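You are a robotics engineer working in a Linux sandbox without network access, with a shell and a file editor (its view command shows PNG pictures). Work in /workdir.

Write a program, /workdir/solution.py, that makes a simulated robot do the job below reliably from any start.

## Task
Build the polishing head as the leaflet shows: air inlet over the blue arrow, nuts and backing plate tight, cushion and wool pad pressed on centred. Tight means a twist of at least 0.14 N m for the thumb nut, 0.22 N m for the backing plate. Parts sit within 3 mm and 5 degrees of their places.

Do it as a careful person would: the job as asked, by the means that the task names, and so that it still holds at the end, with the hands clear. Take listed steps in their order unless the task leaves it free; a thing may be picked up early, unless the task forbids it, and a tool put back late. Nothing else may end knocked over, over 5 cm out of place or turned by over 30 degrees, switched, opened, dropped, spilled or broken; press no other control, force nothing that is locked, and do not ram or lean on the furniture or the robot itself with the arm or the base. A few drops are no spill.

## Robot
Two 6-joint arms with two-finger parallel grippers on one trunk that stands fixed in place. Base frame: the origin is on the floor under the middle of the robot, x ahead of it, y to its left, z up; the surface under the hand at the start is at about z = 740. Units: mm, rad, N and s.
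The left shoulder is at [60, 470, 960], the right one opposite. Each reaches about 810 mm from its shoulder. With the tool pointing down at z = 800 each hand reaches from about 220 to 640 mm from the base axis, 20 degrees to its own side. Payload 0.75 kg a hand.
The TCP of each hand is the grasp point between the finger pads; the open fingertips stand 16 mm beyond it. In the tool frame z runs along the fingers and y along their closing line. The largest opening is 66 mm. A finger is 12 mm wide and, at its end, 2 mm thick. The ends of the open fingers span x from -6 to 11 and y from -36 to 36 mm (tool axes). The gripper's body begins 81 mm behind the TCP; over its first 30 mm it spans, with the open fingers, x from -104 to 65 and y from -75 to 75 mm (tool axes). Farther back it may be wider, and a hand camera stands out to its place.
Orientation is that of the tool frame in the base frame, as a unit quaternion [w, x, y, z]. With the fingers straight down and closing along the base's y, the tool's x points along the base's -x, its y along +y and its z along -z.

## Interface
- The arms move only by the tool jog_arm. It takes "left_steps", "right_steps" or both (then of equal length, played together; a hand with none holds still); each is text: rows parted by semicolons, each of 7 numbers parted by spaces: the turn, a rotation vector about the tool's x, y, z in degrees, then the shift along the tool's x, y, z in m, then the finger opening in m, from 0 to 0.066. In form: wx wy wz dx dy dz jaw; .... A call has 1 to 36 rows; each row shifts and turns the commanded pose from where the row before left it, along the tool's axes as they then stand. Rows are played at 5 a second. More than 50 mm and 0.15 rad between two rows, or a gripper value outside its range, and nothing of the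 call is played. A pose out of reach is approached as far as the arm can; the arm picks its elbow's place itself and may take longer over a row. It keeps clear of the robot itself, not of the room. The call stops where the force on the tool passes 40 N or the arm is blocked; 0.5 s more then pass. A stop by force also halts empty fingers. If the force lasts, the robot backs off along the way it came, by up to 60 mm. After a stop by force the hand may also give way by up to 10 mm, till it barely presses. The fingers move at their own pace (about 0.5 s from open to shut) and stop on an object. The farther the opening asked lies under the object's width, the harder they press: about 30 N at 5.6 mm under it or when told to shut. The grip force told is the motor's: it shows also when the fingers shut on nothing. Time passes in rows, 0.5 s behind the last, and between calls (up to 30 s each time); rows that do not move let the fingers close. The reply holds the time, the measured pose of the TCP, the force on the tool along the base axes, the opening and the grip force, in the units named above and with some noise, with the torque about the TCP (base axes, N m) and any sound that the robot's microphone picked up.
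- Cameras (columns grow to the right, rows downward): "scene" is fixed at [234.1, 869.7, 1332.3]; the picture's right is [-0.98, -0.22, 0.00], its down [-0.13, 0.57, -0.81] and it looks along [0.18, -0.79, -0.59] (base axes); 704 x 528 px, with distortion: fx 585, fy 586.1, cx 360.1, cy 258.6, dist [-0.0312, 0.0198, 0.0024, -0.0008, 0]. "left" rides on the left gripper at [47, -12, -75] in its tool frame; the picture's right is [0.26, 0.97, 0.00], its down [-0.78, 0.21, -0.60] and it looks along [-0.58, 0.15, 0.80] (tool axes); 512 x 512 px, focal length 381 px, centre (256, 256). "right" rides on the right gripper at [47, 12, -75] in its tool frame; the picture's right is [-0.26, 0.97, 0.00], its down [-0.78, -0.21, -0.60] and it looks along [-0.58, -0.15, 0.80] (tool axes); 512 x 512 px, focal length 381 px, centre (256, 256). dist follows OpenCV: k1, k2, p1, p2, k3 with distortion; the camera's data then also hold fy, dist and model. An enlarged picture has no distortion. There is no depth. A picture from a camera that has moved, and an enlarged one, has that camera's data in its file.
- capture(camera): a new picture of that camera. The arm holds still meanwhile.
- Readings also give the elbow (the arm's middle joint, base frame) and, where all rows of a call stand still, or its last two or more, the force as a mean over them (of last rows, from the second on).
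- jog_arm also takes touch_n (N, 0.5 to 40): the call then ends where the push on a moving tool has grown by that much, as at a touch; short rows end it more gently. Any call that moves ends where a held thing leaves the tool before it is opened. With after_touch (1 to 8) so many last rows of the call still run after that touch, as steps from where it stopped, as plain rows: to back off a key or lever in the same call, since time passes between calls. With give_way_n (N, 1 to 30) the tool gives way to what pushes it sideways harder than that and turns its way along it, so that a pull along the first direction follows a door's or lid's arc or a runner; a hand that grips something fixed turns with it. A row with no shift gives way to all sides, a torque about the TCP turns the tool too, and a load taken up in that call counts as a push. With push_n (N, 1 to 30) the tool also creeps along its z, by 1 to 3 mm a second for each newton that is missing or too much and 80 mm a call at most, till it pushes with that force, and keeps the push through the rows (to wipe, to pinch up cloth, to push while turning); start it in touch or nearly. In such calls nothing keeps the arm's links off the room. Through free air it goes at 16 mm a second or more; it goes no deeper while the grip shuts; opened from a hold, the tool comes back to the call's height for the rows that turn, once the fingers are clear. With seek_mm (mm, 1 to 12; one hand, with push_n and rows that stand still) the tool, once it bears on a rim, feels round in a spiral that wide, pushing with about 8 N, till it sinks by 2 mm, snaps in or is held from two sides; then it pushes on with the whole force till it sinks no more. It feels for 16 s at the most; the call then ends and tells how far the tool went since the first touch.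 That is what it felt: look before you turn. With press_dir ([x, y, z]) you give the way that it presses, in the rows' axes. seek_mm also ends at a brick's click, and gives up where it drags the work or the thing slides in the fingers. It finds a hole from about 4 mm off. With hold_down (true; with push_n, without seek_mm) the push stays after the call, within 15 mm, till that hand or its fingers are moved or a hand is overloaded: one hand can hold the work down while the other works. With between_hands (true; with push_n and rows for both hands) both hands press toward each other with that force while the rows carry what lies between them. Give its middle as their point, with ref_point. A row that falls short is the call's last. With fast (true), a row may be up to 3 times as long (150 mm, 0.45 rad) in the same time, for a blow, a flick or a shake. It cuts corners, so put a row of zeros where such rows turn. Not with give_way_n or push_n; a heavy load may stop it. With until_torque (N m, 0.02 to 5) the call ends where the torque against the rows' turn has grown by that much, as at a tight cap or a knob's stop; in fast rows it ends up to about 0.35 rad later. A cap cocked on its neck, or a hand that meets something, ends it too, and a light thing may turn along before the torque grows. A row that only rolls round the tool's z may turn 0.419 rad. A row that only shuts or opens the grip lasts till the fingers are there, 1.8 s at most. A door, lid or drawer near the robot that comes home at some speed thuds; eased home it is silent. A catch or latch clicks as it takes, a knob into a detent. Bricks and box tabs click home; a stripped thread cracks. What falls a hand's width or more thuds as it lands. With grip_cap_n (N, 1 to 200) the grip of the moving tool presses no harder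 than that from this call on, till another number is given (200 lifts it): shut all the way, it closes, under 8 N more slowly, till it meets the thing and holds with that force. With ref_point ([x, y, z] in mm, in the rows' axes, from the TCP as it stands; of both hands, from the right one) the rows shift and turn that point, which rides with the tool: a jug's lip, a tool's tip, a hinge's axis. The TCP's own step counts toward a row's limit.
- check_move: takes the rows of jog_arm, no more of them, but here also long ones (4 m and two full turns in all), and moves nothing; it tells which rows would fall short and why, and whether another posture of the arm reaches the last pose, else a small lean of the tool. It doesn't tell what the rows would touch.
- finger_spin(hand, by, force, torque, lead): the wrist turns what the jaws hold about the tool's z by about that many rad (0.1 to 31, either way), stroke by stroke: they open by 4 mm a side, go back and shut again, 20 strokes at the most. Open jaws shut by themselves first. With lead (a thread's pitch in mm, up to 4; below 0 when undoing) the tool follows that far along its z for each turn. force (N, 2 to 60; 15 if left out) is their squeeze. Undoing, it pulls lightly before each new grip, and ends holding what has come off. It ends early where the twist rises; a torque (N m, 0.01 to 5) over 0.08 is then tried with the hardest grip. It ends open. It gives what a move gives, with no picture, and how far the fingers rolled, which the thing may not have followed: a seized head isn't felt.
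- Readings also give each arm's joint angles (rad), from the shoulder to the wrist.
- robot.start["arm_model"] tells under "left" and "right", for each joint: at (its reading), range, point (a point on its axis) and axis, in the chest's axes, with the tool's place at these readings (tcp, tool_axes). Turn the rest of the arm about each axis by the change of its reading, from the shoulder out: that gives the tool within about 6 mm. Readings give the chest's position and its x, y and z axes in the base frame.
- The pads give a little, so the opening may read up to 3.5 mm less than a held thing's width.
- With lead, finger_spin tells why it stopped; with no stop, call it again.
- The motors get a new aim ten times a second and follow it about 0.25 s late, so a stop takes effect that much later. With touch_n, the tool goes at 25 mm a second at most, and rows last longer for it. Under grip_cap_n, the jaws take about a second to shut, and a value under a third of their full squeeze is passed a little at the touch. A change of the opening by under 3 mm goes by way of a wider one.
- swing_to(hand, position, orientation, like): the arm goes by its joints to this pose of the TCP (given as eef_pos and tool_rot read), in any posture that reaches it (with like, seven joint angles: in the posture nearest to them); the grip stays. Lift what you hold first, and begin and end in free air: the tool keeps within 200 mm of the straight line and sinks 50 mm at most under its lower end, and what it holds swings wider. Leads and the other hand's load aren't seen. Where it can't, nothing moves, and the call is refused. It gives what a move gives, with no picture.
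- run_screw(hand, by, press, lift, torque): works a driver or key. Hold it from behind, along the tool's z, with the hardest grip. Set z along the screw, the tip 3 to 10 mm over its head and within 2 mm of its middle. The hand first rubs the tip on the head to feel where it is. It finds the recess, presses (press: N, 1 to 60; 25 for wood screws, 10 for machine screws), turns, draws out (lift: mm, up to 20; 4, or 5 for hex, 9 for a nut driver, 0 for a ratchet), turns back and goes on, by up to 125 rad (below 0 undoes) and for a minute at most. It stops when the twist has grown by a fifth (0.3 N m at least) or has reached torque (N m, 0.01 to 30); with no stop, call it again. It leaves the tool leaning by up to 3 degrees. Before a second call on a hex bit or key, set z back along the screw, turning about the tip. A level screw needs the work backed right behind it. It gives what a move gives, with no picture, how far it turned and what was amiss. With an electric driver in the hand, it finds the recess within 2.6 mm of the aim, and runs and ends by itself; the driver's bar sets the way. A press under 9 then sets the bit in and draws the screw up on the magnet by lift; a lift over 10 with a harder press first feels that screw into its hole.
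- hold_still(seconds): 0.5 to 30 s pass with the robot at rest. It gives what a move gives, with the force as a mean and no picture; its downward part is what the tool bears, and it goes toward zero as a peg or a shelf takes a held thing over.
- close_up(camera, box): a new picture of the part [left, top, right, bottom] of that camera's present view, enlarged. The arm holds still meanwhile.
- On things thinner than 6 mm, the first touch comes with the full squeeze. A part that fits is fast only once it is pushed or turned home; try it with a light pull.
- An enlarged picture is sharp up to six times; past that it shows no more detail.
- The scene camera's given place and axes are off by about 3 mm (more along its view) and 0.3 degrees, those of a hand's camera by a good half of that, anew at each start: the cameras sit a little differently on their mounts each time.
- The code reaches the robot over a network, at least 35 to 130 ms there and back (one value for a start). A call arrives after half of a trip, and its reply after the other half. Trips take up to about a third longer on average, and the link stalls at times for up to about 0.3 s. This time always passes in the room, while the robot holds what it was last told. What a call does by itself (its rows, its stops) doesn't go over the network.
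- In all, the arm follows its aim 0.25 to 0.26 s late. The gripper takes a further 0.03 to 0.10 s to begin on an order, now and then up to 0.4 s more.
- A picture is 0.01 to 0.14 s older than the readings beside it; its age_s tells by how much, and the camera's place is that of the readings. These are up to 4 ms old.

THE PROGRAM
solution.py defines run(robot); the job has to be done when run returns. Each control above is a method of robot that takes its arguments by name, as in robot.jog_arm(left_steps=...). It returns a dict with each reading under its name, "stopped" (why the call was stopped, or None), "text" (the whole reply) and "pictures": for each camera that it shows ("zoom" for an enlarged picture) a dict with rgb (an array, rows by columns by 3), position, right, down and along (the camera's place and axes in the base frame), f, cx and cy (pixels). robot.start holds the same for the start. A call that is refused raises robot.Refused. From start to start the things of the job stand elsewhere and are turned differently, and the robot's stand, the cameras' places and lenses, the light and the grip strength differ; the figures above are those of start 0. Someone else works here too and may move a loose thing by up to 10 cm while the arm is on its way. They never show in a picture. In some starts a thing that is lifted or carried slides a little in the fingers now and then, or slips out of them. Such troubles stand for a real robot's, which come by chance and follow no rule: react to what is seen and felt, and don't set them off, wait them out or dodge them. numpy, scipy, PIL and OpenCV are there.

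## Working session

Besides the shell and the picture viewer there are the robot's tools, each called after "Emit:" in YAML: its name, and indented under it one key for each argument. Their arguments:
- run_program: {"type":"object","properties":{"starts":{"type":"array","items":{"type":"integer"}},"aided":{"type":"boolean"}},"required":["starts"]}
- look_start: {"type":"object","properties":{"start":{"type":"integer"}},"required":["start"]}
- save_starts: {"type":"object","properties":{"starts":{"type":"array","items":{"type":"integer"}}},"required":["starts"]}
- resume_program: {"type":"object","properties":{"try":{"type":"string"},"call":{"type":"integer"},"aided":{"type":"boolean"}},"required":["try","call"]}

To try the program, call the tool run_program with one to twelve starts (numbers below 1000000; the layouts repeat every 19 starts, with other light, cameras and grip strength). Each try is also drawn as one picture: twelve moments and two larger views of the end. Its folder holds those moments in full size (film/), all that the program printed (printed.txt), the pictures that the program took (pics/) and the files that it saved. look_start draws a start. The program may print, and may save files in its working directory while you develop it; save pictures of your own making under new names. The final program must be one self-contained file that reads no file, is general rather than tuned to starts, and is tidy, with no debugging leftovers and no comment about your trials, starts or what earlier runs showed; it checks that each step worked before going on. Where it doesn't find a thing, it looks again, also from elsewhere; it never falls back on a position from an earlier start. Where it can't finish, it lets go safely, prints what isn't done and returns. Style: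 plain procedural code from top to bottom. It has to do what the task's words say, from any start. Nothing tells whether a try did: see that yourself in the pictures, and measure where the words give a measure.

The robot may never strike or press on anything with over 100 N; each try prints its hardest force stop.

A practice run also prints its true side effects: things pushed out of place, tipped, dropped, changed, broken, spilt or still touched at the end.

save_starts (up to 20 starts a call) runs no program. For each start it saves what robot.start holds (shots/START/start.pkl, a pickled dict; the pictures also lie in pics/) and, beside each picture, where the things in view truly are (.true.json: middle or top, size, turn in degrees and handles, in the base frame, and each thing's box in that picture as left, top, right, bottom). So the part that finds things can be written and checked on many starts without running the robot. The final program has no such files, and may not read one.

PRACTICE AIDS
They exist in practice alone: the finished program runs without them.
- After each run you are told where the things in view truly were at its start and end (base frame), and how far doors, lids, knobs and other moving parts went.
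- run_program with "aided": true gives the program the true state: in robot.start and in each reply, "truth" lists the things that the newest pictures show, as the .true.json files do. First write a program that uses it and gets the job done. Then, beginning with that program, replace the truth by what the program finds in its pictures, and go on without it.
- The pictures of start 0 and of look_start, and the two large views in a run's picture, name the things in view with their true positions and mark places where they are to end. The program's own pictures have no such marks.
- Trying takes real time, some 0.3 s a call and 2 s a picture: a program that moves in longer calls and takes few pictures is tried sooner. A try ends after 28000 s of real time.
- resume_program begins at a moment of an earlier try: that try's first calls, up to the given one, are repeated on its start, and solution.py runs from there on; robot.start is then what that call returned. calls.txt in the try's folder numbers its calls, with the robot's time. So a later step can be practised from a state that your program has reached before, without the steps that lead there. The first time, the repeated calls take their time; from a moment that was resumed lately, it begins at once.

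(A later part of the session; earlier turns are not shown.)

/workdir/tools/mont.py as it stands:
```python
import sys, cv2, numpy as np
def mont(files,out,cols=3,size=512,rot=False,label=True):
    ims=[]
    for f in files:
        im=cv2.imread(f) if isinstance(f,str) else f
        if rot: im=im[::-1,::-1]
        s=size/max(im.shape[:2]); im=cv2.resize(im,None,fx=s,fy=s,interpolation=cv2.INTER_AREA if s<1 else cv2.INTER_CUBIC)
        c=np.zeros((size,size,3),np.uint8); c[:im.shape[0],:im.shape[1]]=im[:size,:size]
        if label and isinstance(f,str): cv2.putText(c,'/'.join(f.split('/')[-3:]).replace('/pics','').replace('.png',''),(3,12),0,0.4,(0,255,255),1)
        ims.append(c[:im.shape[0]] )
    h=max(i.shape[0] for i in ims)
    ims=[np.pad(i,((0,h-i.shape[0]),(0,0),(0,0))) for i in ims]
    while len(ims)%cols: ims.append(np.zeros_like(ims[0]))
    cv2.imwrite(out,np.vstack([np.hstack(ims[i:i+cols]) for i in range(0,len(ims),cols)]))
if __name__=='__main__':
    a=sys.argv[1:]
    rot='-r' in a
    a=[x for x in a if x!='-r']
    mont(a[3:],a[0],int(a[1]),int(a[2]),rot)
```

```bash
cd /workdir; D=$(ls -d runs/* | tail -1); cat $D/printed.txt | cut -c1-600; ls $D/pics | wc -l; head -5 $D/calls.txt
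```

```text
s t 0.0 p [ 357.2  216.4 1023.7] rot [ 0.57  0.57 -0.11] F [0.2 0.2 0.8] T [0.06 0.   0.02] q [0.707, 0.119, 0.0, 1.543, 0.0, 1.494, 0.703] None ['scene', 'right', 'left']
zero t 0.8 p [ 357.1  216.2 1023.8] rot [ 0.46  0.57 -0.11] F [-1.4 -0.3 -0.3] T [ 0.07 -0.07  0.  ] q [0.707, 0.119, 0.0, 1.543, 0.0, 1.494, 0.703] None []
t: 0.8
left_eef_pos: [357.1, 216.2, 1023.8]
left_tool_rot: [-0.005, 0.001, 1.0, 0.004]
left_force: [-1.4, -0.3, -0.3]
left_mean force: [-0.51, 0.27, -0.05]
left_torque: [0.07, -0.07, 0.0]
left_grip_width: 66.1
left_gripper_force: 0.0
left_joint angles: [0.707, 0.119, 0.0, 1.543, 0.0, 1.494, 0.703]
left_elbow: [132.8, 408.4, 1249.6]
right_eef_pos: [347.0, -60.4, 1014.0]
right_tool_rot: [-0.005, -0.003, 1.0, -0.007]
right_force: [-1.0, -1.8, -1.4]
right_mean force: [-0.54, -1.14, -0.75]
right_torque: [-0.04, -0.02, -0.02]
right_grip_width: 65.8
right_gripper_force: 0.1
right_joint angles: [0.958, 0.538, 0.0, 0.944, 0.002, 1.677, 0.953]
right_elbow: [176.6, -302.4, 1186.3]
left joints allow a turn about the tool's z of: [3.665, -2.269]
chest position: [-0.0, 0.2, 959.9]
chest axes: [[1.0, 0.0, 0.0], [0.0, 1.0, 0.0], [0.0, 0.0, 1.0]]
{'stopped': <class 'NoneType'>, 'text': <class 'str'>, 't': <class 'float'>, 'left_eef_pos': <class 'list'>, 'left_tool_rot': <class 'list'>, 'left_force': <class 'list'>, 'left_mean force': <class 'list'>, 'left_torque': <class 'list'>, 'left_grip_width': <class 'float'>, 'left_gripper_force': <class 'float'>, 'left_joint angles': <class 'list'>, 'left_elbow': <class 'list'>, 'right_eef_pos': <class 'list'>, 'right_tool_rot': <class 'list'>, 'right_force': <class 'list'>, 'right_mean force': <class 'list'>, 'right_torque': <class 'list'>, 'right_grip_width': <class 'float'>, 'right_gripper_fo
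zero t 1.6 p [ 357.1  216.2 1023.8] rot [ 0.46  0.57 -0.11] F [-0.3 -0.4 -0.3] T [ 0.01 -0.05  0.  ] q [0.707, 0.119, 0.0, 1.541, 0.0, 1.494, 0.703] None []
zero t 2.5 p [ 357.1  216.2 1023.8] rot [ 0.46  0.57 -0.11] F [0.1 0.7 0.4] T [ 0.02 -0.03  0.  ] q [0.707, 0.119, 0.0, 1.541, 0.0, 1.494, 0.703] None []
big t 3.9 p [452.9 219.5 944.2] rot [ 0.57  1.03 -0.11] F [-5.2  2.7 -0.7] T [0.11 0.13 0.01] q [0.567, 0.422, 0.0, 1.368, 0.002, 1.374, 0.565] None []
hold t 5.5 p [453.6 218.7 944.3] rot [ 0.46  0.92 -0.11] F [-4.9  1.1 -0.2] T [0.09 0.09 0.01] q [0.567, 0.424, 0.0, 1.365, 0.002, 1.372, 0.565] None []
t: 5.5
left_eef_pos: [453.6, 218.7, 944.3]
left_tool_rot: [-0.008, 0.001, 1.0, 0.004]
left_force: [-4.9, 1.1, -0.2]
left_mean force: [-4.26, 2.53, -0.3]
left_torque: [0.09, 0.09, 0.01]
left_grip_width: 66.1
left_gripper_force: 0.1
left_joint angles: [0.567, 0.424, 0.0, 1.365, 0.002, 1.372, 0.565]
left_elbow: [208.5, 375.0, 1209.7]
right_eef_pos: [347.1, -60.3, 1014.2]
right_tool_rot: [-0.005, -0.003, 1.0, -0.006]
right_force: [-1.2, -1.3, -0.7]
right_mean force: [-0.58, -1.3, -0.72]
right_torque: [-0.03, -0.01, -0.01]
right_grip_width: 65.8
right_gripper_force: 0.1
right_joint angles: [0.958, 0.538, 0.0, 0.944, 0.002, 1.677, 0.953]
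right_elbow: [176.6, -302.4, 1186.3]
chest position: [-0.0, 0.2, 959.9]
chest axes: [[1.0, 0.0, 0.0], [0.0, 1.0, 0.0], [0.0, 0.0, 1.0]]
zero t 6.4 p [453.8 218.6 944.4] rot [ 0.46  0.92 -0.11] F [-3.   2.4  0.6] T [0.07 0.08 0.01] q [0.567, 0.424, 0.0, 1.365, 0.002, 1.372, 0.565] None []
ax0 1 t 7.2 p [453.9 218.5 944.4] rot [ 0.46  0.92 -0.11] F [-3.4  2.6 -0.4] T [ 0.13  0.07 -0.01] q [0.567, 0.424, 0.0, 1.365, 0.002, 1.372, 0.565] None []
ax0 1 t 8.0 p [454.1 218.4 944.4] rot [ 0.46  0.92 -0.11] F [-2.2  0.6  0.7] T [0.08 0.11 0.  ] q [0.567, 0.424, 0.0, 1.363, 0.002, 1.37, 0.565] None []
ax0 1 t 8.9 p [454.5 218.2 944.5] rot [ 0.34  0.69 -0.11] F [ 1.3 -0.2  0.9] T [0.11 0.1  0.01] q [0.567, 0.424, 0.0, 1.363, 0.002, 1.367, 0.565] None []
ax0 1 t 9.7 p [454.5 218.2 944.4] rot [ 0.34  0.69 -0.11] F [ 1.8 -1.   1.1] T [ 0.04  0.03 -0.01] q [0.567, 0.424, 0.0, 1.365, 0.002, 1.367, 0.565] None []
ax0 1 t 10.5 p [453.4 217.6 943. ] rot [ 0.34  0.8  -0.23] F [ 1.1 -2.1  1.4] T [0.1  0.06 0.02] q [0.571, 0.424, 0.0, 1.368, 0.002, 1.365, 0.565] None []
ax0 1 t 11.4 p [452.4 217.8 941.9] rot [ 0.46  0.92 -0.23] F [ 3.3 -2.4  1.1] T [0.09 0.08 0.01] q [0.571, 0.424, 0.0, 1.372, 0.002, 1.363, 0.565] None []
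ax0 -1 t 12.2 p [452.3 217.8 941.8] rot [ 0.46  0.92 -0.23] F [ 1.6 -1.5 -0.1] T [0.09 0.11 0.  ] q [0.571, 0.424, 0.0, 1.372, 0.002, 1.363, 0.565] None []
ax0 -1 t 13.0 p [452.3 217.7 941.8] rot [ 0.46  0.92 -0.23] F [-2.5  1.7  0.3] T [ 0.04  0.   -0.03] q [0.571, 0.424, 0.0, 1.372, 0.002, 1.363, 0.565] None []
ax0 -1 t 13.9 p [452.4 217.7 941.9] rot [ 0.46  0.92 -0.23] F [-1.1  0.9 -0.8] T [-0.02 -0.01 -0.01] q [0.571, 0.424, 0.0, 1.372, 0.002, 1.363, 0.565] None []
ax0 -1 t 14.7 p [453.4 217.1 943.3] rot [ 0.23  0.69 -0.23] F [-3.9  3.8 -0.6] T [-0.06 -0.11  0.  ] q [0.571, 0.424, 0.0, 1.368, 0.002, 1.363, 0.565] None []
ax0 -1 t 15.5 p [454.  216.8 944.2] rot [ 0.23  0.57 -0.23] F [-4.2  3.5 -1.4] T [-0.1  -0.14  0.  ] q [0.571, 0.424, 0.0, 1.365, 0.002, 1.365, 0.565] None []
ax0 -1 t 16.4 p [454.7 216.2 944.4] rot [ 0.23  0.57 -0.23] F [-5.4  2.8 -1. ] T [-0.06 -0.11 -0.01] q [0.571, 0.428, 0.0, 1.36, 0.002, 1.367, 0.565] None []
ax1 1 t 17.2 p [455.2 217.1 944.5] rot [ 0.23  0.57 -0.23] F [-5.7  3.2 -0.2] T [-0.06 -0.09 -0.01] q [0.569, 0.428, 0.0, 1.36, 0.002, 1.367, 0.564] None []
ax1 1 t 18.1 p [456.4 218.8 944.6] rot [ 0.23  0.57 -0.23] F [-2.9  1.5 -0.1] T [ 0.03 -0.02 -0.02] q [0.564, 0.428, 0.0, 1.358, 0.002, 1.368, 0.56] None []
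ax1 1 t 18.9 p [456.5 218.8 944.6] rot [ 0.23  0.57 -0.23] F [-2.8  1.4 -1. ] T [ 0.01 -0.05  0.05] q [0.564, 0.428, 0.0, 1.358, 0.002, 1.368, 0.56] None []
ax1 1 t 19.7 p [457.1 219.4 944.4] rot [ 0.23  0.57 -0.23] F [-0.8 -0.1  0.5] T [ 0.03  0.03 -0.03] q [0.562, 0.428, 0.0, 1.358, 0.002, 1.368, 0.559] None []
ax1 1 t 20.6 p [457.2 219.6 944.3] rot [ 0.23  0.57 -0.23] F [ 0.9 -0.8  0.8] T [0.08 0.11 0.01] q [0.562, 0.428, 0.0, 1.358, 0.002, 1.367, 0.557] None []
ax1 1 t 21.4 p [457.2 220.9 943.3] rot [ 0.23  0.69 -0.23] F [ 1.9 -2.   0.6] T [0.11 0.09 0.01] q [0.559, 0.428, 0.0, 1.361, 0.002, 1.367, 0.555] None []
ax1 -1 t 22.2 p [457.2 221.1 943.2] rot [ 0.23  0.69 -0.23] F [ 1.5 -1.6  1.2] T [ 0.05  0.07 -0.02] q [0.559, 0.428, 0.0, 1.361, 0.002, 1.367, 0.555] None []
ax1 -1 t 23.1 p [457.2 221.1 943.2] rot [ 0.23  0.69 -0.23] F [-2.2  1.1 -0.4] T [ 0.01 -0.08 -0.04] q [0.559, 0.428, 0.0, 1.361, 0.002, 1.367, 0.555] None []
ax1 -1 t 23.9 p [457.2 221.  943.2] rot [ 0.23  0.69 -0.23] F [-3.9  2.  -0.6] T [-0.04 -0.11 -0.01] q [0.559, 0.428, 0.0, 1.361, 0.002, 1.367, 0.555] None []
ax1 -1 t 24.7 p [457.3 220.9 943.3] rot [ 0.23  0.69 -0.11] F [-3.6  2.9 -0.5] T [ 0.01 -0.05 -0.01] q [0.56, 0.428, 0.0, 1.361, 0.003, 1.367, 0.555] None []
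ax1 -1 t 25.6 p [457.3 219.5 944.5] rot [ 0.23  0.57 -0.23] F [-4.7  3.2 -0.9] T [-0.05 -0.13 -0.01] q [0.562, 0.429, 0.0, 1.356, 0.003, 1.368, 0.557] None []
ax1 -1 t 26.4 p [457.2 218.4 944. ] rot [ 0.23  0.57 -0.23] F [-4.4  2.8 -1.5] T [-0.03 -0.1  -0.03] q [0.564, 0.431, 0.0, 1.354, 0.003, 1.368, 0.559] None []
ax2 1 t 27.2 p [457.1 218.4 944. ] rot [ 0.23  0.69 -0.23] F [-2.1  1.9 -0.4] T [-0.07 -0.14 -0.05] q [0.564, 0.433, 0.0, 1.353, 0.003, 1.37, 0.559] None []
ax2 1 t 28.0 p [456.7 218.6 944.1] rot [ 0.46  0.8  -0.23] F [-3.9  2.7 -1.3] T [-0.02 -0.14  0.01] q [0.564, 0.433, 0.0, 1.353, 0.003, 1.374, 0.559] None []
ax2 1 t 29.0 p [456.7 218.6 944.1] rot [ 0.46  0.92 -0.23] F [-2.5  1.2 -0.7] T [-0.07 -0.11 -0.02] q [0.564, 0.433, 0.0, 1.353, 0.003, 1.375, 0.559] None []
ax2 1 t 29.8 p [456.5 218.9 945. ] rot [ 0.46  1.03 -0.23] F [-4.   1.8 -1.3] T [-0.07 -0.11  0.  ] q [0.564, 0.433, 0.0, 1.349, 0.003, 1.379, 0.559] None []
ax2 1 t 30.7 p [456.7 218.4 946.5] rot [ 0.46  0.92 -0.23] F [-2.   1.7 -1.6] T [-0.05 -0.12 -0.03] q [0.564, 0.433, 0.0, 1.344, 0.003, 1.384, 0.559] None []
ax2 1 t 31.6 p [456.4 218.5 946.6] rot [ 0.46  1.03 -0.23] F [-2.4  2.  -1.6] T [-0.03 -0.14  0.  ] q [0.564, 0.433, 0.0, 1.344, 0.003, 1.386, 0.559] None []
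ax2 -1 t 32.4 p [456.7 218.3 947. ] rot [ 0.46  1.03 -0.23] F [-3.5  1.7 -1.5] T [-0.03 -0.09  0.  ] q [0.564, 0.433, 0.0, 1.342, 0.003, 1.386, 0.559] None []
ax2 -1 t 33.2 p [456.8 218.3 947. ] rot [ 0.46  1.03 -0.23] F [-2.5  1.7 -0.6] T [ 0.01 -0.05  0.  ] q [0.564, 0.433, 0.0, 1.342, 0.003, 1.386, 0.56] None []
ax2 -1 t 34.1 p [456.8 218.2 947.1] rot [ 0.46  0.92 -0.23] F [-1.4  0.6 -0.3] T [ 0.05  0.08 -0.05] q [0.564, 0.433, 0.0, 1.342, 0.003, 1.386, 0.56] None []
ax2 -1 t 34.9 p [457.5 217.7 947. ] rot [ 0.34  0.8  -0.23] F [ 0.1 -0.5  0.8] T [ 0.07  0.11 -0.03] q [0.565, 0.433, 0.0, 1.342, 0.003, 1.382, 0.56] None []
ax2 -1 t 35.8 p [458.  217.3 946.6] rot [ 0.23  0.57 -0.23] F [ 2.4 -0.6  1.7] T [ 0.08  0.09 -0.02] q [0.565, 0.433, 0.0, 1.342, 0.003, 1.377, 0.56] None []
ax2 -1 t 36.6 p [458.3 217.  946.6] rot [ 0.11  0.46 -0.23] F [ 0.9 -0.5  1.5] T [ 0.1   0.1  -0.02] q [0.565, 0.433, 0.0, 1.344, 0.003, 1.375, 0.56] None []
16.091328859329224
left hand would fall short: row 1 (row 1: the arm is stretched; short by 184.0 mm and 0.0 rad; no clear posture reaches the last pose from here) dict_keys(['stopped', 'text', 'left hand would fall short', 'pictures'])
taken dict_keys(['stopped', 'text', 'taken', 'pictures'])
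16.992176294326782
8
1 0.8 s jog_arm
2 1.6 s jog_arm
3 2.5 s jog_arm
4 3.9 s jog_arm
5 5.5 s hold_still
```

```bash
cd /workdir; python3 - <<'E'
import json,pickle,numpy as np
for i in range(19):
    T={}
    for c in ['scene','left','right']:
        for t in json.load(open(f'shots/{i}/pics/000_{c}.true.json'))['things']:
            T[(t['name'],tuple(t['centre']))]=t
    s=pickle.load(open(f'shots/{i}/start.pkl','rb'))
    L=np.array(s['arm_model']['left']['point'][1])+s['chest position'];R=np.array(s['arm_model']['right']['point'][1])+s['chest position']
    print(i,L,R, ' | '.join(f"{t['name'].split()[0][:4]} {np.linalg.norm(np.array(t['centre'][:2])-L[:2]):.0f}/{np.linalg.norm(np.array(t['centre'][:2])-R[:2]):.0f}" for t in sorted(T.values(),key=lambda t:t['name']) if t['name']!='leaflet'), 'f',s['pictures']['scene']['f'],s['pictures']['left']['f'],s['pictures']['scene']['rgb'].shape,s['pictures']['left']['rgb'].shape)
print({k:v for k,v in s['pictures']['scene'].items() if k!='rgb'})
E
```

```text
0 [ 60.  470.2 959.9] [  60.  -469.8  959.9] air 563/934 | back 797/492 | clam 286/941 | foam 813/621 | moun 524/771 | smal 674/667 | spla 317/796 | thum 435/701 | thum 596/613 | thum 396/674 f 585.0 381.2 (528, 704, 3) (512, 512, 3)
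1 [ 60.  470.  959.9] [  60.  -470.   959.9] air 535/561 | back 885/456 | clam 379/725 | foam 696/341 | moun 698/581 | smal 845/639 | spla 582/868 | thum 542/726 | thum 640/733 | thum 949/406 f 543.5 381.2 (528, 704, 3) (512, 512, 3)
2 [ 60.1 470.1 960.2] [  60.1 -469.9  960.2] air 815/497 | back 675/472 | clam 653/859 | foam 644/401 | moun 698/580 | smal 913/345 | spla 481/772 | thum 837/603 | thum 580/694 | thum 588/517 f 665.1 381.2 (528, 704, 3) (512, 512, 3)
3 [ 60.  469.9 959.9] [  60.  -470.1  959.9] air 683/794 | back 579/931 | clam 332/899 | foam 708/613 | moun 554/730 | smal 808/558 | spla 687/1089 | thum 795/468 | thum 376/831 | thum 568/486 f 689.4 381.2 (528, 704, 3) (512, 512, 3)
4 [ 60.  470.  960.2] [  60.  -470.   960.2] air 397/723 | back 502/943 | clam 363/973 | foam 694/698 | moun 524/771 | smal 716/544 | spla 606/881 | thum 479/667 | thum 639/749 | thum 611/587 f 556.5 381.2 (528, 704, 3) (512, 512, 3)
5 [ 59.9 470.2 960.1] [  59.9 -469.8  960.1] air 332/750 | back 858/593 | clam 472/598 | foam 1015/420 | moun 623/652 | smal 658/485 | spla 413/916 | thum 765/568 | thum 748/641 | thum 732/601 f 549.9 381.2 (528, 704, 3) (512, 512, 3)
6 [ 60.2 469.9 960.1] [  60.2 -470.1  960.1] air 583/905 | back 867/527 | clam 401/951 | foam 720/732 | moun 554/730 | smal 784/549 | spla 369/750 | thum 667/564 | thum 505/594 | thum 686/461 f 497.9 381.2 (528, 704, 3) (512, 512, 3)
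7 [ 60.2 470.1 959.9] [  60.2 -469.9  959.9] air 440/811 | back 608/553 | clam 400/972 | foam 695/766 | moun 554/730 | smal 824/584 | spla 522/1018 | thum 342/750 | thum 699/621 | thum 720/694 f 621.7 381.2 (528, 704, 3) (512, 512, 3)
8 [ 59.9 470.  959.9] [  59.9 -470.   959.9] air 749/671 | back 541/828 | clam 609/1049 | foam 613/554 | moun 587/690 | smal 622/441 | spla 490/612 | thum 719/556 | thum 781/521 | thum 881/628 f 563.3 381.2 (528, 704, 3) (512, 512, 3)
9 [ 59.9 470.1 959.9] [  59.9 -469.9  959.9] air 376/892 | back 641/614 | clam 623/848 | foam 815/652 | moun 555/730 | smal 825/509 | spla 492/907 | thum 675/774 | thum 601/556 | thum 502/840 f 599.3 381.2 (528, 704, 3) (512, 512, 3)
10 [ 59.9 470.  960. ] [  59.9 -470.   960. ] air 491/607 | back 651/656 | clam 506/928 | foam 830/507 | moun 555/730 | smal 687/529 | spla 416/836 | thum 715/594 | thum 568/841 | thum 733/426 f 689.4 381.2 (528, 704, 3) (512, 512, 3)
11 [ 59.8 470.  960. ] [  59.8 -470.   960. ] air 514/604 | back 648/828 | clam 585/910 | foam 701/506 | moun 587/690 | smal 822/579 | spla 374/749 | thum 717/627 | thum 581/807 | thum 662/760 f 666.0 381.2 (528, 704, 3) (512, 512, 3)
12 [ 60.  469.9 960.1] [  60.  -470.1  960.1] air 475/615 | back 513/815 | clam 620/1011 | foam 676/809 | moun 587/690 | smal 813/585 | spla 302/923 | thum 555/563 | thum 682/533 | thum 734/452 f 567.7 381.2 (528, 704, 3) (512, 512, 3)
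13 [ 60. 470. 960.] [  60. -470.  960.] air 410/837 | back 477/779 | clam 493/1001 | foam 752/574 | moun 622/652 | smal 968/463 | spla 538/876 | thum 858/681 | thum 706/451 | thum 848/506 f 632.1 381.2 (528, 704, 3) (512, 512, 3)
14 [ 60.2 469.9 960. ] [  60.2 -470.1  960. ] air 452/666 | back 818/568 | clam 398/867 | foam 887/413 | moun 587/690 | smal 934/582 | spla 599/854 | thum 594/543 | thum 759/634 | thum 722/670 f 543.8 381.2 (528, 704, 3) (512, 512, 3)
15 [ 60.2 470.1 959.9] [  60.2 -469.9  959.9] air 459/865 | back 504/632 | clam 449/999 | foam 637/839 | moun 554/730 | smal 770/555 | spla 406/703 | thum 575/580 | thum 614/542 | thum 595/895 f 534.6 381.2 (528, 704, 3) (512, 512, 3)
16 [ 60.1 470.1 959.9] [  60.1 -469.9  959.9] air 623/919 | back 614/678 | clam 567/773 | foam 914/451 | moun 698/580 | smal 841/503 | spla 693/816 | thum 546/624 | thum 822/369 | thum 726/453 f 570.0 381.2 (528, 704, 3) (512, 512, 3)
17 [ 60.1 470.1 959.9] [  60.1 -469.9  959.9] air 470/638 | back 608/670 | clam 422/951 | foam 684/780 | moun 524/771 | smal 829/489 | spla 554/1046 | thum 548/950 | thum 644/721 | thum 717/631 f 689.4 381.2 (528, 704, 3) (512, 512, 3)
18 [ 59.9 470.1 959.9] [  59.9 -469.9  959.9] air 311/931 | back 611/656 | clam 483/1080 | foam 528/605 | moun 524/771 | smal 800/555 | spla 507/910 | thum 806/688 | thum 746/598 | thum 883/600 f 689.4 381.2 (528, 704, 3) (512, 512, 3)
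{'position': array([  73.7,  300.2, 2129.4]), 'right': array([-0.2647, -0.9643,  0.    ]), 'down': array([-0.9129,  0.2506, -0.3221]), 'along': array([ 0.3106, -0.0853, -0.9467]), 'f': 689.4, 'cx': 360.1, 'cy': 258.6, 'fy': 690.7, 'dist': array([-0.0312,  0.0198,  0.0024, -0.0008,  0.    ]), 'model': 'radial', 'age_s': 0.037}
```

```bash
cd /workdir; mkdir -p dev; cat > dev/lib0.py <<'E'
import numpy as np, pickle, cv2
from scipy.spatial.transform import Rotation as Rot
np.set_printoptions(precision=2,suppress=True,linewidth=200)
S={}
LOG=[]
def pose(R,p):
    T=np.eye(4); T[:3,:3]=R; T[:3,3]=p; return T
def rv(v): return Rot.from_rotvec(v).as_matrix()
def inv(T): return pose(T[:3,:3].T,-T[:3,:3].T@T[:3,3])
def read_pose(h,r=None):
    r=r or S['r']; q=r[h+'_tool_rot']
    return pose(Rot.from_quat([q[1],q[2],q[3],q[0]]).as_matrix(),r[h+'_eef_pos'])
def tool_rot(az,tilt):
    return rv([0,0,np.radians(az)])@rv([0,np.pi-np.radians(tilt),0])
def init(robot):
    S['robot']=robot; S['r']=robot.start
    S['cmd']={h:read_pose(h) for h in('left','right')}; S['jaw']={'left':66,'right':66}
    LOG.append(('start',{},{k:v for k,v in robot.start.items() if k!='pictures'},None))
def call(name,**kw):
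    r=getattr(S['robot'],name)(**kw)
    if 'left_eef_pos' in r: S['r']=r
    LOG.append((name,kw,{k:v for k,v in r.items() if k!='pictures'},{h:S['cmd'][h].copy() for h in S['cmd']}))
    return r
def play(h,poses,jaw=None,**kw):
    if jaw is not None: S['jaw'][h]=jaw
    for i in range(0,len(poses),36):
        rows=[]
        for T in poses[i:i+36]:
            D=inv(S['cmd'][h])@T; S['cmd'][h]=T.copy()
            rows.append(' '.join('%.6f'%x for x in [*Rot.from_matrix(D[:3,:3]).as_rotvec(degrees=True),*(D[:3,3]/1000),S['jaw'][h]/1000]))
        r=call('jog_arm',**{h+'_steps':';'.join(rows)},**kw)
        if r['stopped']: print('stopped',r['stopped']); break
    return r
def line(A,B,step=30,turn=0.13):
    w=Rot.from_matrix(B[:3,:3]@A[:3,:3].T).as_rotvec()
    n=max(1,int(np.ceil(max(np.linalg.norm(B[:3,3]-A[:3,3])/step,np.linalg.norm(w)/turn))))
    return [pose(rv(w*i/n)@A[:3,:3],A[:3,3]+(B[:3,3]-A[:3,3])*i/n) for i in range(1,n+1)]
def go(h,T,jaw=None,step=30,**kw): return play(h,line(S['cmd'][h],T,step),jaw,**kw)
SH={'left':np.array([60,470,960.]),'right':np.array([60,-470,960.])}
def radial(h,p): return np.degrees(np.arctan2(p[1]-SH[h][1],p[0]-60))
def reach(h,T): return np.linalg.norm(T[:3,3]-200*T[:3,2]-SH[h])
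def save(): pickle.dump(LOG,open('log.pkl','wb'))
E
cat > dev/e1.py <<'E'
def run(robot):
    init(robot)
    F=[t for t in robot.start['truth'] if t['name']=='mounting flange'][0]['centre']
    h='left' if F[1]>0 else 'right'; o='right' if h=='left' else 'left'
    sg=1 if o=='left' else -1
    go(o,pose(tool_rot(0,0),[300,sg*470,1020]))
    rng=np.random.default_rng(1)
    n=0
    while n<30:
        az=radial(h,F)+rng.uniform(-80,80); tilt=rng.uniform(-15,35)
        R=tool_rot(az,tilt)
        cam=np.array([47,-12 if h=='left' else 12,-75.]); al=np.array([-.58,.15 if h=='left' else -.15,.8])
        d=rng.uniform(220,420)
        p=np.array([F[0],F[1],760])-R@al*d-R@cam+rng.uniform(-15,15,3)
        T=pose(R,p)
        if p[2]<885 or reach(h,T)>595 or reach(h,T)<250 or p[0]>560 or p[0]<200: continue
        go(h,T); call('hold_still',seconds=0.5)
        call('capture',camera=h); n+=1
    save()
E
cat dev/lib0.py dev/e1.py > solution.py
```

```text
(no output)
```

Emit:
run_program:
  starts: [0,1,4]
  aided: true

```text
start 0: the program ran to its end; ended at 117 s after 91 calls; force stops 0; side effects: none; picture: runs/004_start0/film.png
truly, at the start (base frame, mm): air motor middle [595.0, 296.0, 788.0], turned -120.0 degrees; clamp flange middle [343.0, 428.0, 749.0], turned -47.0 degrees; splash guard middle [317.0, 284.0, 748.0], turned 69.0 degrees; thumb nut middle [366.0, 161.0, 747.0], turned 175.0 degrees; thumb nut middle [440.0, 11.0, 747.0], turned 155.0 degrees; thumb nut middle [304.0, 158.0, 747.0], turned -136.0 degrees; backing plate middle [477.0, -209.0, 755.0], turned -76.0 degrees; foam cushion middle [590.0, -146.0, 746.0], turned -163.0 degrees; small wool pad middle [538.0, -5.0, 749.0], turned 167.0 degrees; mounting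 flange middle [490.0, 170.0, 786.0], turned -90.0 degrees
truly, at the end (base frame, mm): air motor middle [595.0, 296.0, 788.0], turned -120.0 degrees; clamp flange middle [343.0, 428.0, 749.0], turned -47.0 degrees; splash guard middle [317.0, 284.0, 748.0], turned 69.0 degrees; thumb nut middle [366.0, 161.0, 747.0], turned 175.0 degrees; thumb nut middle [440.0, 11.0, 747.0], turned 155.0 degrees; thumb nut middle [304.0, 158.0, 747.0], turned -136.0 degrees; backing plate middle [477.0, -209.0, 755.0], turned -76.0 degrees; foam cushion middle [590.0, -146.0, 746.0], turned -163.0 degrees; small wool pad middle [538.0, -5.0, 749.0], turned 167.0 degrees; mounting flange middle [490.0, 170.0, 786.0], turned -90.0 degrees; leaflet middle [772.0, 239.0, 873.0], turned -86.0 degrees

start 1: the program ran to its end; ended at 113 s after 91 calls; force stops 0; side effects: none; picture: runs/004_start1/film.png
truly, at the start (base frame, mm): air motor middle [341.0, 15.0, 788.0], turned 120.0 degrees; clamp flange middle [329.0, 203.0, 749.0], turned -56.0 degrees; splash guard middle [586.0, 220.0, 748.0], turned -94.0 degrees; thumb nut middle [477.0, 124.0, 747.0], turned -136.0 degrees; thumb nut middle [558.0, 68.0, 747.0], turned 41.0 degrees; thumb nut middle [458.0, -391.0, 747.0], turned -45.0 degrees; backing plate middle [485.0, -306.0, 755.0], turned -155.0 degrees; foam cushion middle [263.0, -196.0, 746.0], turned -78.0 degrees; small wool pad middle [620.0, -163.0, 749.0], turned -95.0 degrees; mounting flange middle [490.0, -80.0, 786.0], turned -90.0 degrees
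truly, at the end (base frame, mm): air motor middle [341.0, 15.0, 788.0], turned 120.0 degrees; clamp flange middle [329.0, 203.0, 749.0], turned -56.0 degrees; splash guard middle [586.0, 220.0, 748.0], turned -94.0 degrees; thumb nut middle [477.0, 124.0, 747.0], turned -136.0 degrees; thumb nut middle [558.0, 68.0, 747.0], turned 41.0 degrees; thumb nut middle [458.0, -391.0, 747.0], turned -45.0 degrees; backing plate middle [485.0, -306.0, 755.0], turned -155.0 degrees; foam cushion middle [263.0, -196.0, 746.0], turned -78.0 degrees; small wool pad middle [620.0, -163.0, 749.0], turned -95.0 degrees; mounting flange middle [490.0, -80.0, 786.0], turned -90.0 degrees

start 4: the program ran to its end; ended at 113 s after 91 calls; force stops 0; side effects: none; picture: runs/004_start4/film.png
truly, at the start (base frame, mm): air motor middle [346.0, 194.0, 788.0], turned 13.0 degrees; clamp flange middle [421.0, 434.0, 749.0], turned -58.0 degrees; splash guard middle [611.0, 218.0, 748.0], turned -133.0 degrees; thumb nut middle [381.0, 115.0, 747.0], turned -173.0 degrees; thumb nut middle [567.0, 81.0, 747.0], turned -134.0 degrees; thumb nut middle [431.0, -15.0, 747.0], turned -107.0 degrees; backing plate middle [545.0, 339.0, 755.0], turned -9.0 degrees; foam cushion middle [573.0, 3.0, 746.0], turned 57.0 degrees; small wool pad middle [472.0, -115.0, 749.0], turned 2.0 degrees; mounting flange middle [490.0, 170.0, 786.0], turned -90.0 degrees
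truly, at the end (base frame, mm): air motor middle [346.0, 194.0, 788.0], turned 13.0 degrees; clamp flange middle [421.0, 434.0, 749.0], turned -58.0 degrees; splash guard middle [611.0, 218.0, 748.0], turned -133.0 degrees; thumb nut middle [381.0, 115.0, 747.0], turned -173.0 degrees; thumb nut middle [567.0, 81.0, 747.0], turned -134.0 degrees; thumb nut middle [431.0, -15.0, 747.0], turned -107.0 degrees; backing plate middle [545.0, 339.0, 755.0], turned -9.0 degrees; foam cushion middle [573.0, 3.0, 746.0], turned 57.0 degrees; small wool pad middle [472.0, -115.0, 749.0], turned 2.0 degrees; mounting flange middle [490.0, 170.0, 786.0], turned -90.0 degrees; leaflet middle [774.0, 162.0, 873.0], turned -91.0 degrees
```

```bash
cd /workdir; ls runs; D=$(ls -d runs/* | tail -1); ls $D $D/pics | head -30; python3 tools/mont.py /tmp/a.png 5 380 runs/004_start0/pics/0[01][0-9]_left.png
```

```text
002_start0
003_start0
004_start0
004_start1
004_start4
runs/004_start4:
calls.txt
film
film.png
log.pkl
pics
printed.txt
solution.py

runs/004_start4/pics:
000_left.json
000_left.png
000_right.json
000_right.png
000_scene.json
000_scene.png
005_left.json
005_left.png
009_left.json
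009_left.png
013_left.json
013_left.png
016_left.json
016_left.png
020_left.json
020_left.png
024_left.json
024_left.png
027_left.json
027_left.png
```

View /tmp/a.png

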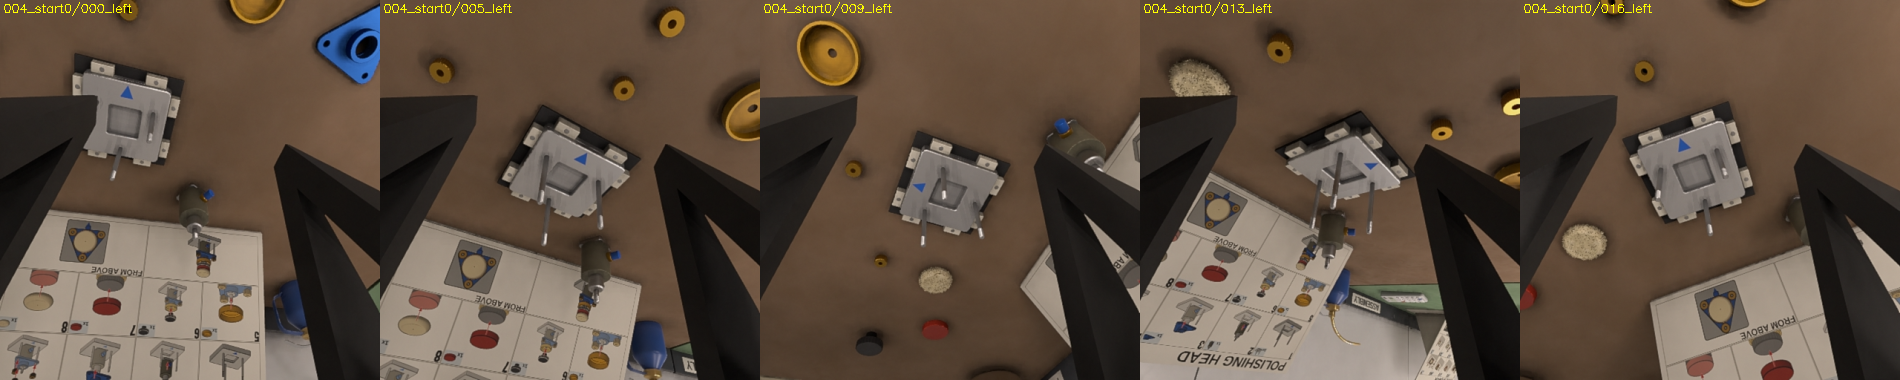

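```bash
cd /workdir; cat > dev/e2.py <<'E'
def proj(c,P):
    d=np.array(P)-c['position']; return np.array([c['cx']+c['f']*(d@c['right'])/(d@c['along']),c['cy']+c['f']*(d@c['down'])/(d@c['along'])])
def run(robot):
    init(robot)
    for o,sg in(('left',1),('right',-1)):
        go(o,pose(tool_rot(sg*60,0),[200,sg*720,1020]))
    r=call('capture',camera='scene'); c=r['pictures']['scene']
    seen=set()
    idx={}
    for t in r['truth']:
        if t['name'] in seen or t['name']=='leaflet': continue
        seen.add(t['name'])
        u=proj(c,t['centre']); w=58 if t['name']!='mounting flange' else 80
        b=[int(u[0]-w),int(u[1]-w*.75),int(u[0]+w),int(u[1]+w*.75)]
        try:
            z=call('close_up',camera='scene',box=b)
            idx[t['name']]=(z['pictures']['zoom'],t)
        except robot.Refused as e: print(e)
    if c['position'][2]<1400:
        for az,jaw in((0,66),(90,66),(90,20),(0,20),(0,0)):
            T=pose(tool_rot(az,0),[330,330,850])
            go('left',pose(T[:3,:3],[330,330,920]),jaw); go('left',T,jaw); call('hold_still',seconds=1)
            u=proj(c,[330,330,900])
            z=call('close_up',camera='scene',box=[int(u[0]-160),int(u[1]-140),int(u[0]+160),int(u[1]+100)])
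            idx['grip%d_%d'%(az,jaw)]=(z['pictures']['zoom'],read_pose('left'))
            z=call('capture',camera='left')
            idx['hand%d_%d'%(az,jaw)]=(z['pictures']['left'],read_pose('left'))
    pickle.dump(idx,open('idx.pkl','wb'))
E
cat dev/lib0.py dev/e2.py > solution.py
```

```text
(no output)
```

Emit:
run_program:
  starts: [0,7]
  aided: true

```text
start 0: the program ran to its end; ended at 39 s after 36 calls; force stops 0; side effects: none; picture: runs/005_start0/film.png
truly, at the start (base frame, mm): air motor middle [595.0, 296.0, 788.0], turned -120.0 degrees; clamp flange middle [343.0, 428.0, 749.0], turned -47.0 degrees; splash guard middle [317.0, 284.0, 748.0], turned 69.0 degrees; thumb nut middle [366.0, 161.0, 747.0], turned 175.0 degrees; thumb nut middle [440.0, 11.0, 747.0], turned 155.0 degrees; thumb nut middle [304.0, 158.0, 747.0], turned -136.0 degrees; backing plate middle [477.0, -209.0, 755.0], turned -76.0 degrees; foam cushion middle [590.0, -146.0, 746.0], turned -163.0 degrees; small wool pad middle [538.0, -5.0, 749.0], turned 167.0 degrees; mounting flange middle [490.0, 170.0, 786.0], turned -90.0 degrees
truly, at the end (base frame, mm): air motor middle [595.0, 296.0, 788.0], turned -120.0 degrees; clamp flange middle [343.0, 428.0, 749.0], turned -47.0 degrees; splash guard middle [317.0, 284.0, 748.0], turned 69.0 degrees; thumb nut middle [440.0, 11.0, 747.0], turned 155.0 degrees; thumb nut middle [304.0, 158.0, 747.0], turned -136.0 degrees; backing plate middle [477.0, -209.0, 755.0], turned -76.0 degrees; foam cushion middle [590.0, -146.0, 746.0], turned -163.0 degrees; mounting flange middle [490.0, 170.0, 786.0], turned -90.0 degrees; leaflet middle [772.0, 239.0, 873.0], turned -86.0 degrees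; test amplifier middle [555.0, -885.0, 790.0], turned -90.0 degrees

start 7: the program ran to its end; ended at 10 s after 10 calls; force stops 0; side effects: none; picture: runs/005_start7/film.png
truly, at the start (base frame, mm): air motor middle [440.0, 247.0, 788.0], turned 129.0 degrees; clamp flange middle [457.0, 417.0, 749.0], turned 75.0 degrees; splash guard middle [578.0, 407.0, 748.0], turned 177.0 degrees; thumb nut middle [310.0, 237.0, 747.0], turned 85.0 degrees; thumb nut middle [522.0, -54.0, 747.0], turned -7.0 degrees; thumb nut middle [588.0, -19.0, 747.0], turned 50.0 degrees; backing plate middle [401.0, -34.0, 755.0], turned -35.0 degrees; foam cushion middle [618.0, 55.0, 746.0], turned 177.0 degrees; small wool pad middle [567.0, -179.0, 749.0], turned 89.0 degrees; mounting flange middle [490.0, 120.0, 786.0], turned -90.0 degrees
truly, at the end (base frame, mm): air motor middle [440.0, 247.0, 788.0], turned 129.0 degrees; clamp flange middle [457.0, 417.0, 749.0], turned 75.0 degrees; splash guard middle [578.0, 407.0, 748.0], turned 177.0 degrees; thumb nut middle [310.0, 237.0, 747.0], turned 85.0 degrees; thumb nut middle [522.0, -54.0, 747.0], turned -7.0 degrees; thumb nut middle [588.0, -19.0, 747.0], turned 50.0 degrees; backing plate middle [401.0, -34.0, 755.0], turned -35.0 degrees; foam cushion middle [618.0, 55.0, 746.0], turned 177.0 degrees; small wool pad middle [567.0, -179.0, 749.0], turned 89.0 degrees
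```

```bash
cd /workdir; python3 - <<'E'
import pickle,sys,cv2,numpy as np
sys.path.insert(0,'tools')
from mont import mont
d=pickle.load(open('runs/005_start0/idx.pkl','rb'))
mont([d[k][0]['rgb'][:,:,::-1].copy() for k in ['grip0_66','grip90_66','grip90_20','hand0_66','hand0_20','hand0_0']],'/tmp/a.png',3,600)
E
```

```text
(no output)
```

View /tmp/a.png

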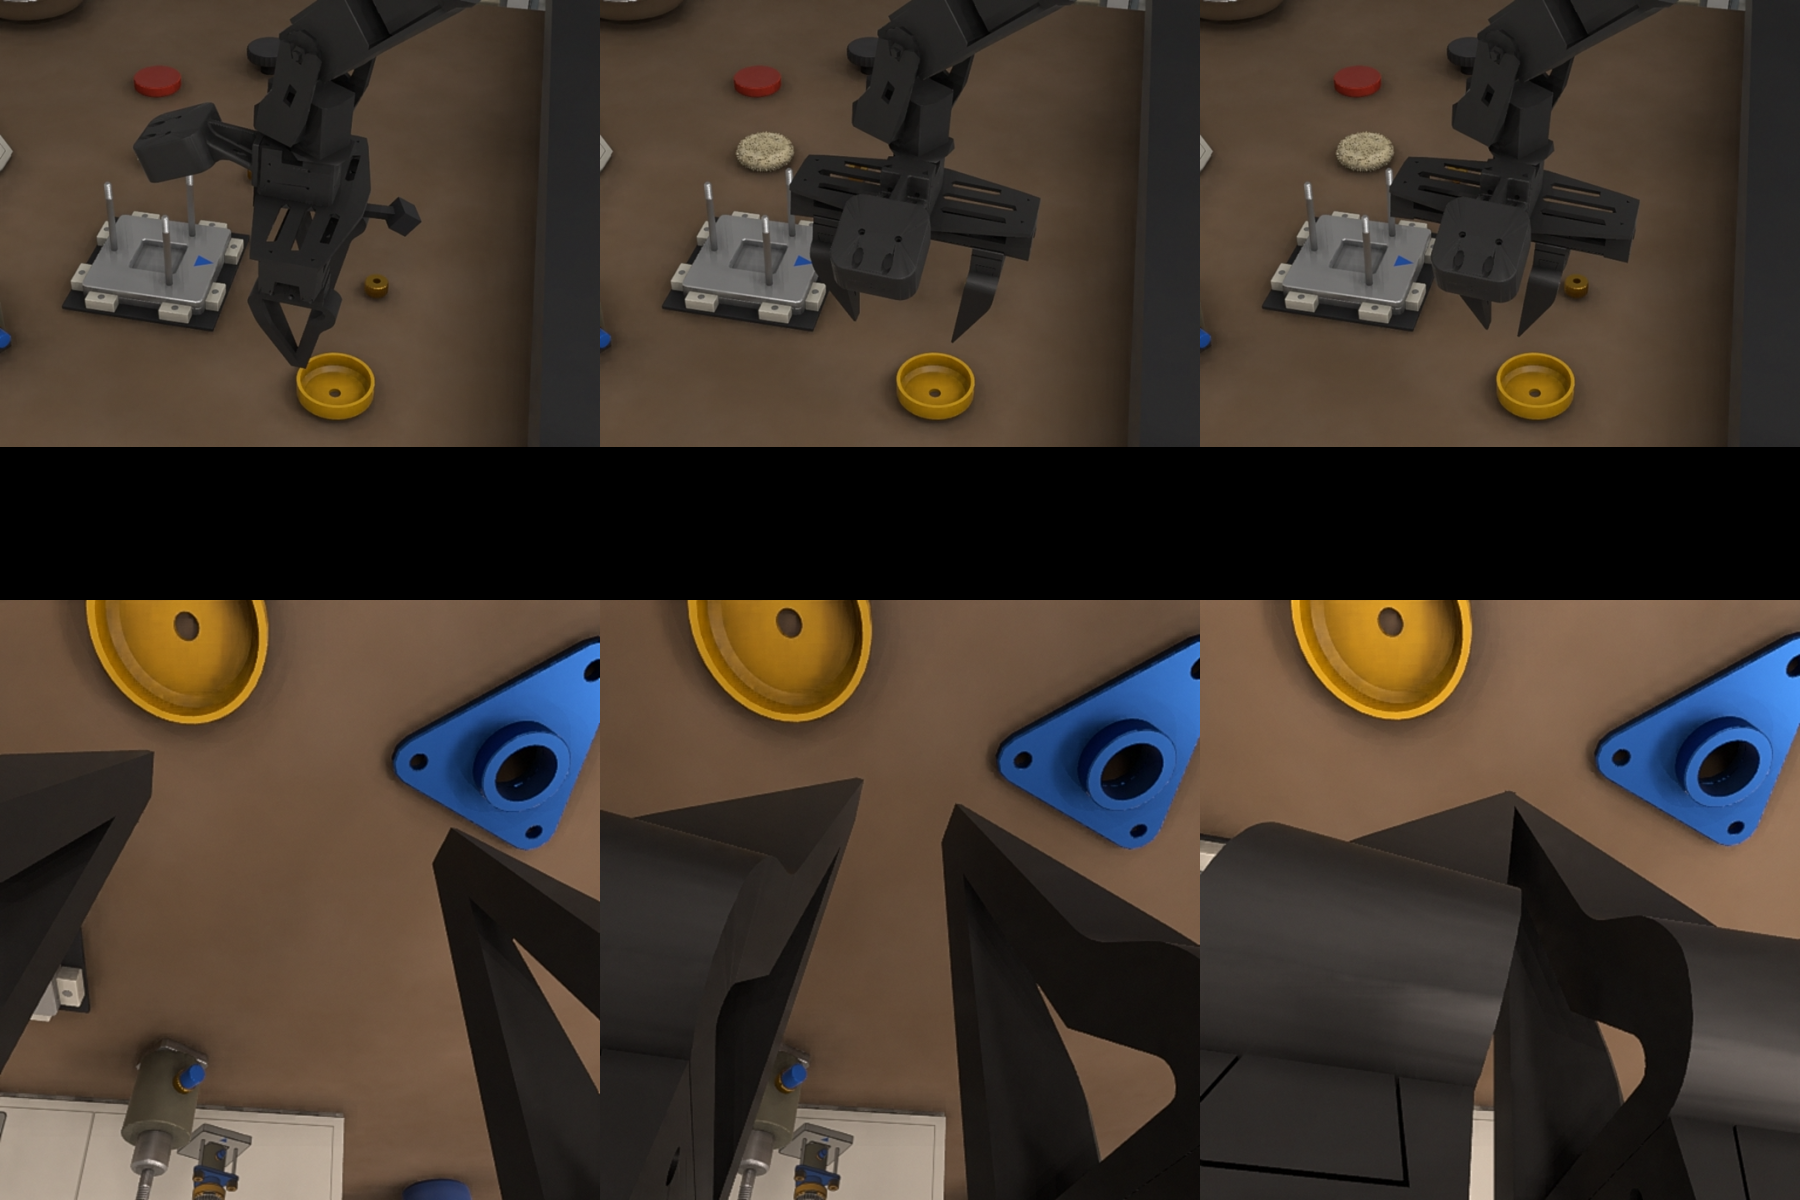

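```bash
cd /workdir; cat > tools/rect.py <<'E'
import numpy as np, cv2
def proj(c,P):
    d=np.asarray(P,float)-np.array(c['position']); z=d@np.array(c['along'])
    return np.stack([c['cx']+c['f']*(d@np.array(c['right']))/z,c['cy']+c['f']*(d@np.array(c['down']))/z],-1)
def rect(c,O,ex,ey,half,s,grid=10):
    n=int(2*half*s); g=(np.arange(n)-n/2)/s
    P=np.array(O)+g[None,:,None]*np.array(ex)-g[:,None,None]*np.array(ey)
    uv=proj(c,P).astype(np.float32)
    im=cv2.remap(c['rgb'][:,:,::-1].copy(),uv[...,0],uv[...,1],cv2.INTER_CUBIC)
    im=(255*(im/255.)**0.7).astype(np.uint8)
    o=im.copy()
    for k in range(-int(half//grid),int(half//grid)+1):
        x=int(n/2+k*grid*s); cv2.line(o,(x,0),(x,n),(0,255,0),1); cv2.line(o,(0,x),(n,x),(0,255,0),1)
    im=cv2.addWeighted(im,.75,o,.25,0)
    for k in range(-int(half//grid),int(half//grid)+1):
        x=int(n/2+k*grid*s); cv2.putText(im,str(k*grid),(x,10),0,.35,(0,255,255)); cv2.putText(im,str(-k*grid),(0,x),0,.35,(0,255,255))
    return im
E
python3 - <<'E'
import pickle,sys,cv2,numpy as np
sys.path.insert(0,'tools')
from mont import mont
from rect import *
d=pickle.load(open('runs/005_start0/idx.pkl','rb')); e=pickle.load(open('runs/005_start7/idx.pkl','rb'))
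print(e.keys())
c,t=d['mounting flange']
a=rect(c,[490,170,760],[1,0,0],[0,1,0],75,6)
b=rect(c,[490,170,790],[-1,0,0],[0,0,1],75,6)
cv2.imwrite('/tmp/a.png',np.hstack([a,b]))
ims=[]
for k in ['air motor','backing plate','splash guard','thumb nut','small wool pad','clamp flange']:
    c,t=d[k]; v=np.array(t['centre'])-c['position']; v[2]=0; v/=np.linalg.norm(v)
    half=60 if k=='air motor' else 20 if k=='thumb nut' else 50
    ims.append(rect(c,[*t['centre'][:2],740+(50 if k=='air motor' else 10)],[v[1],-v[0],0],[0,0,1],half,300/half))
    print(k,np.degrees(np.arctan2(c['position'][2]-750,np.linalg.norm((np.array(t['centre'])-c['position'])[:2]))))
mont(ims,'/tmp/b.png',3,600)
E
```

```text
dict_keys(['air motor', 'clamp flange', 'splash guard', 'thumb nut', 'backing plate', 'foam cushion', 'small wool pad'])Traceback (most recent call last):
  File "<stdin>", line 7, in <module>
KeyError: 'mounting flange'
```

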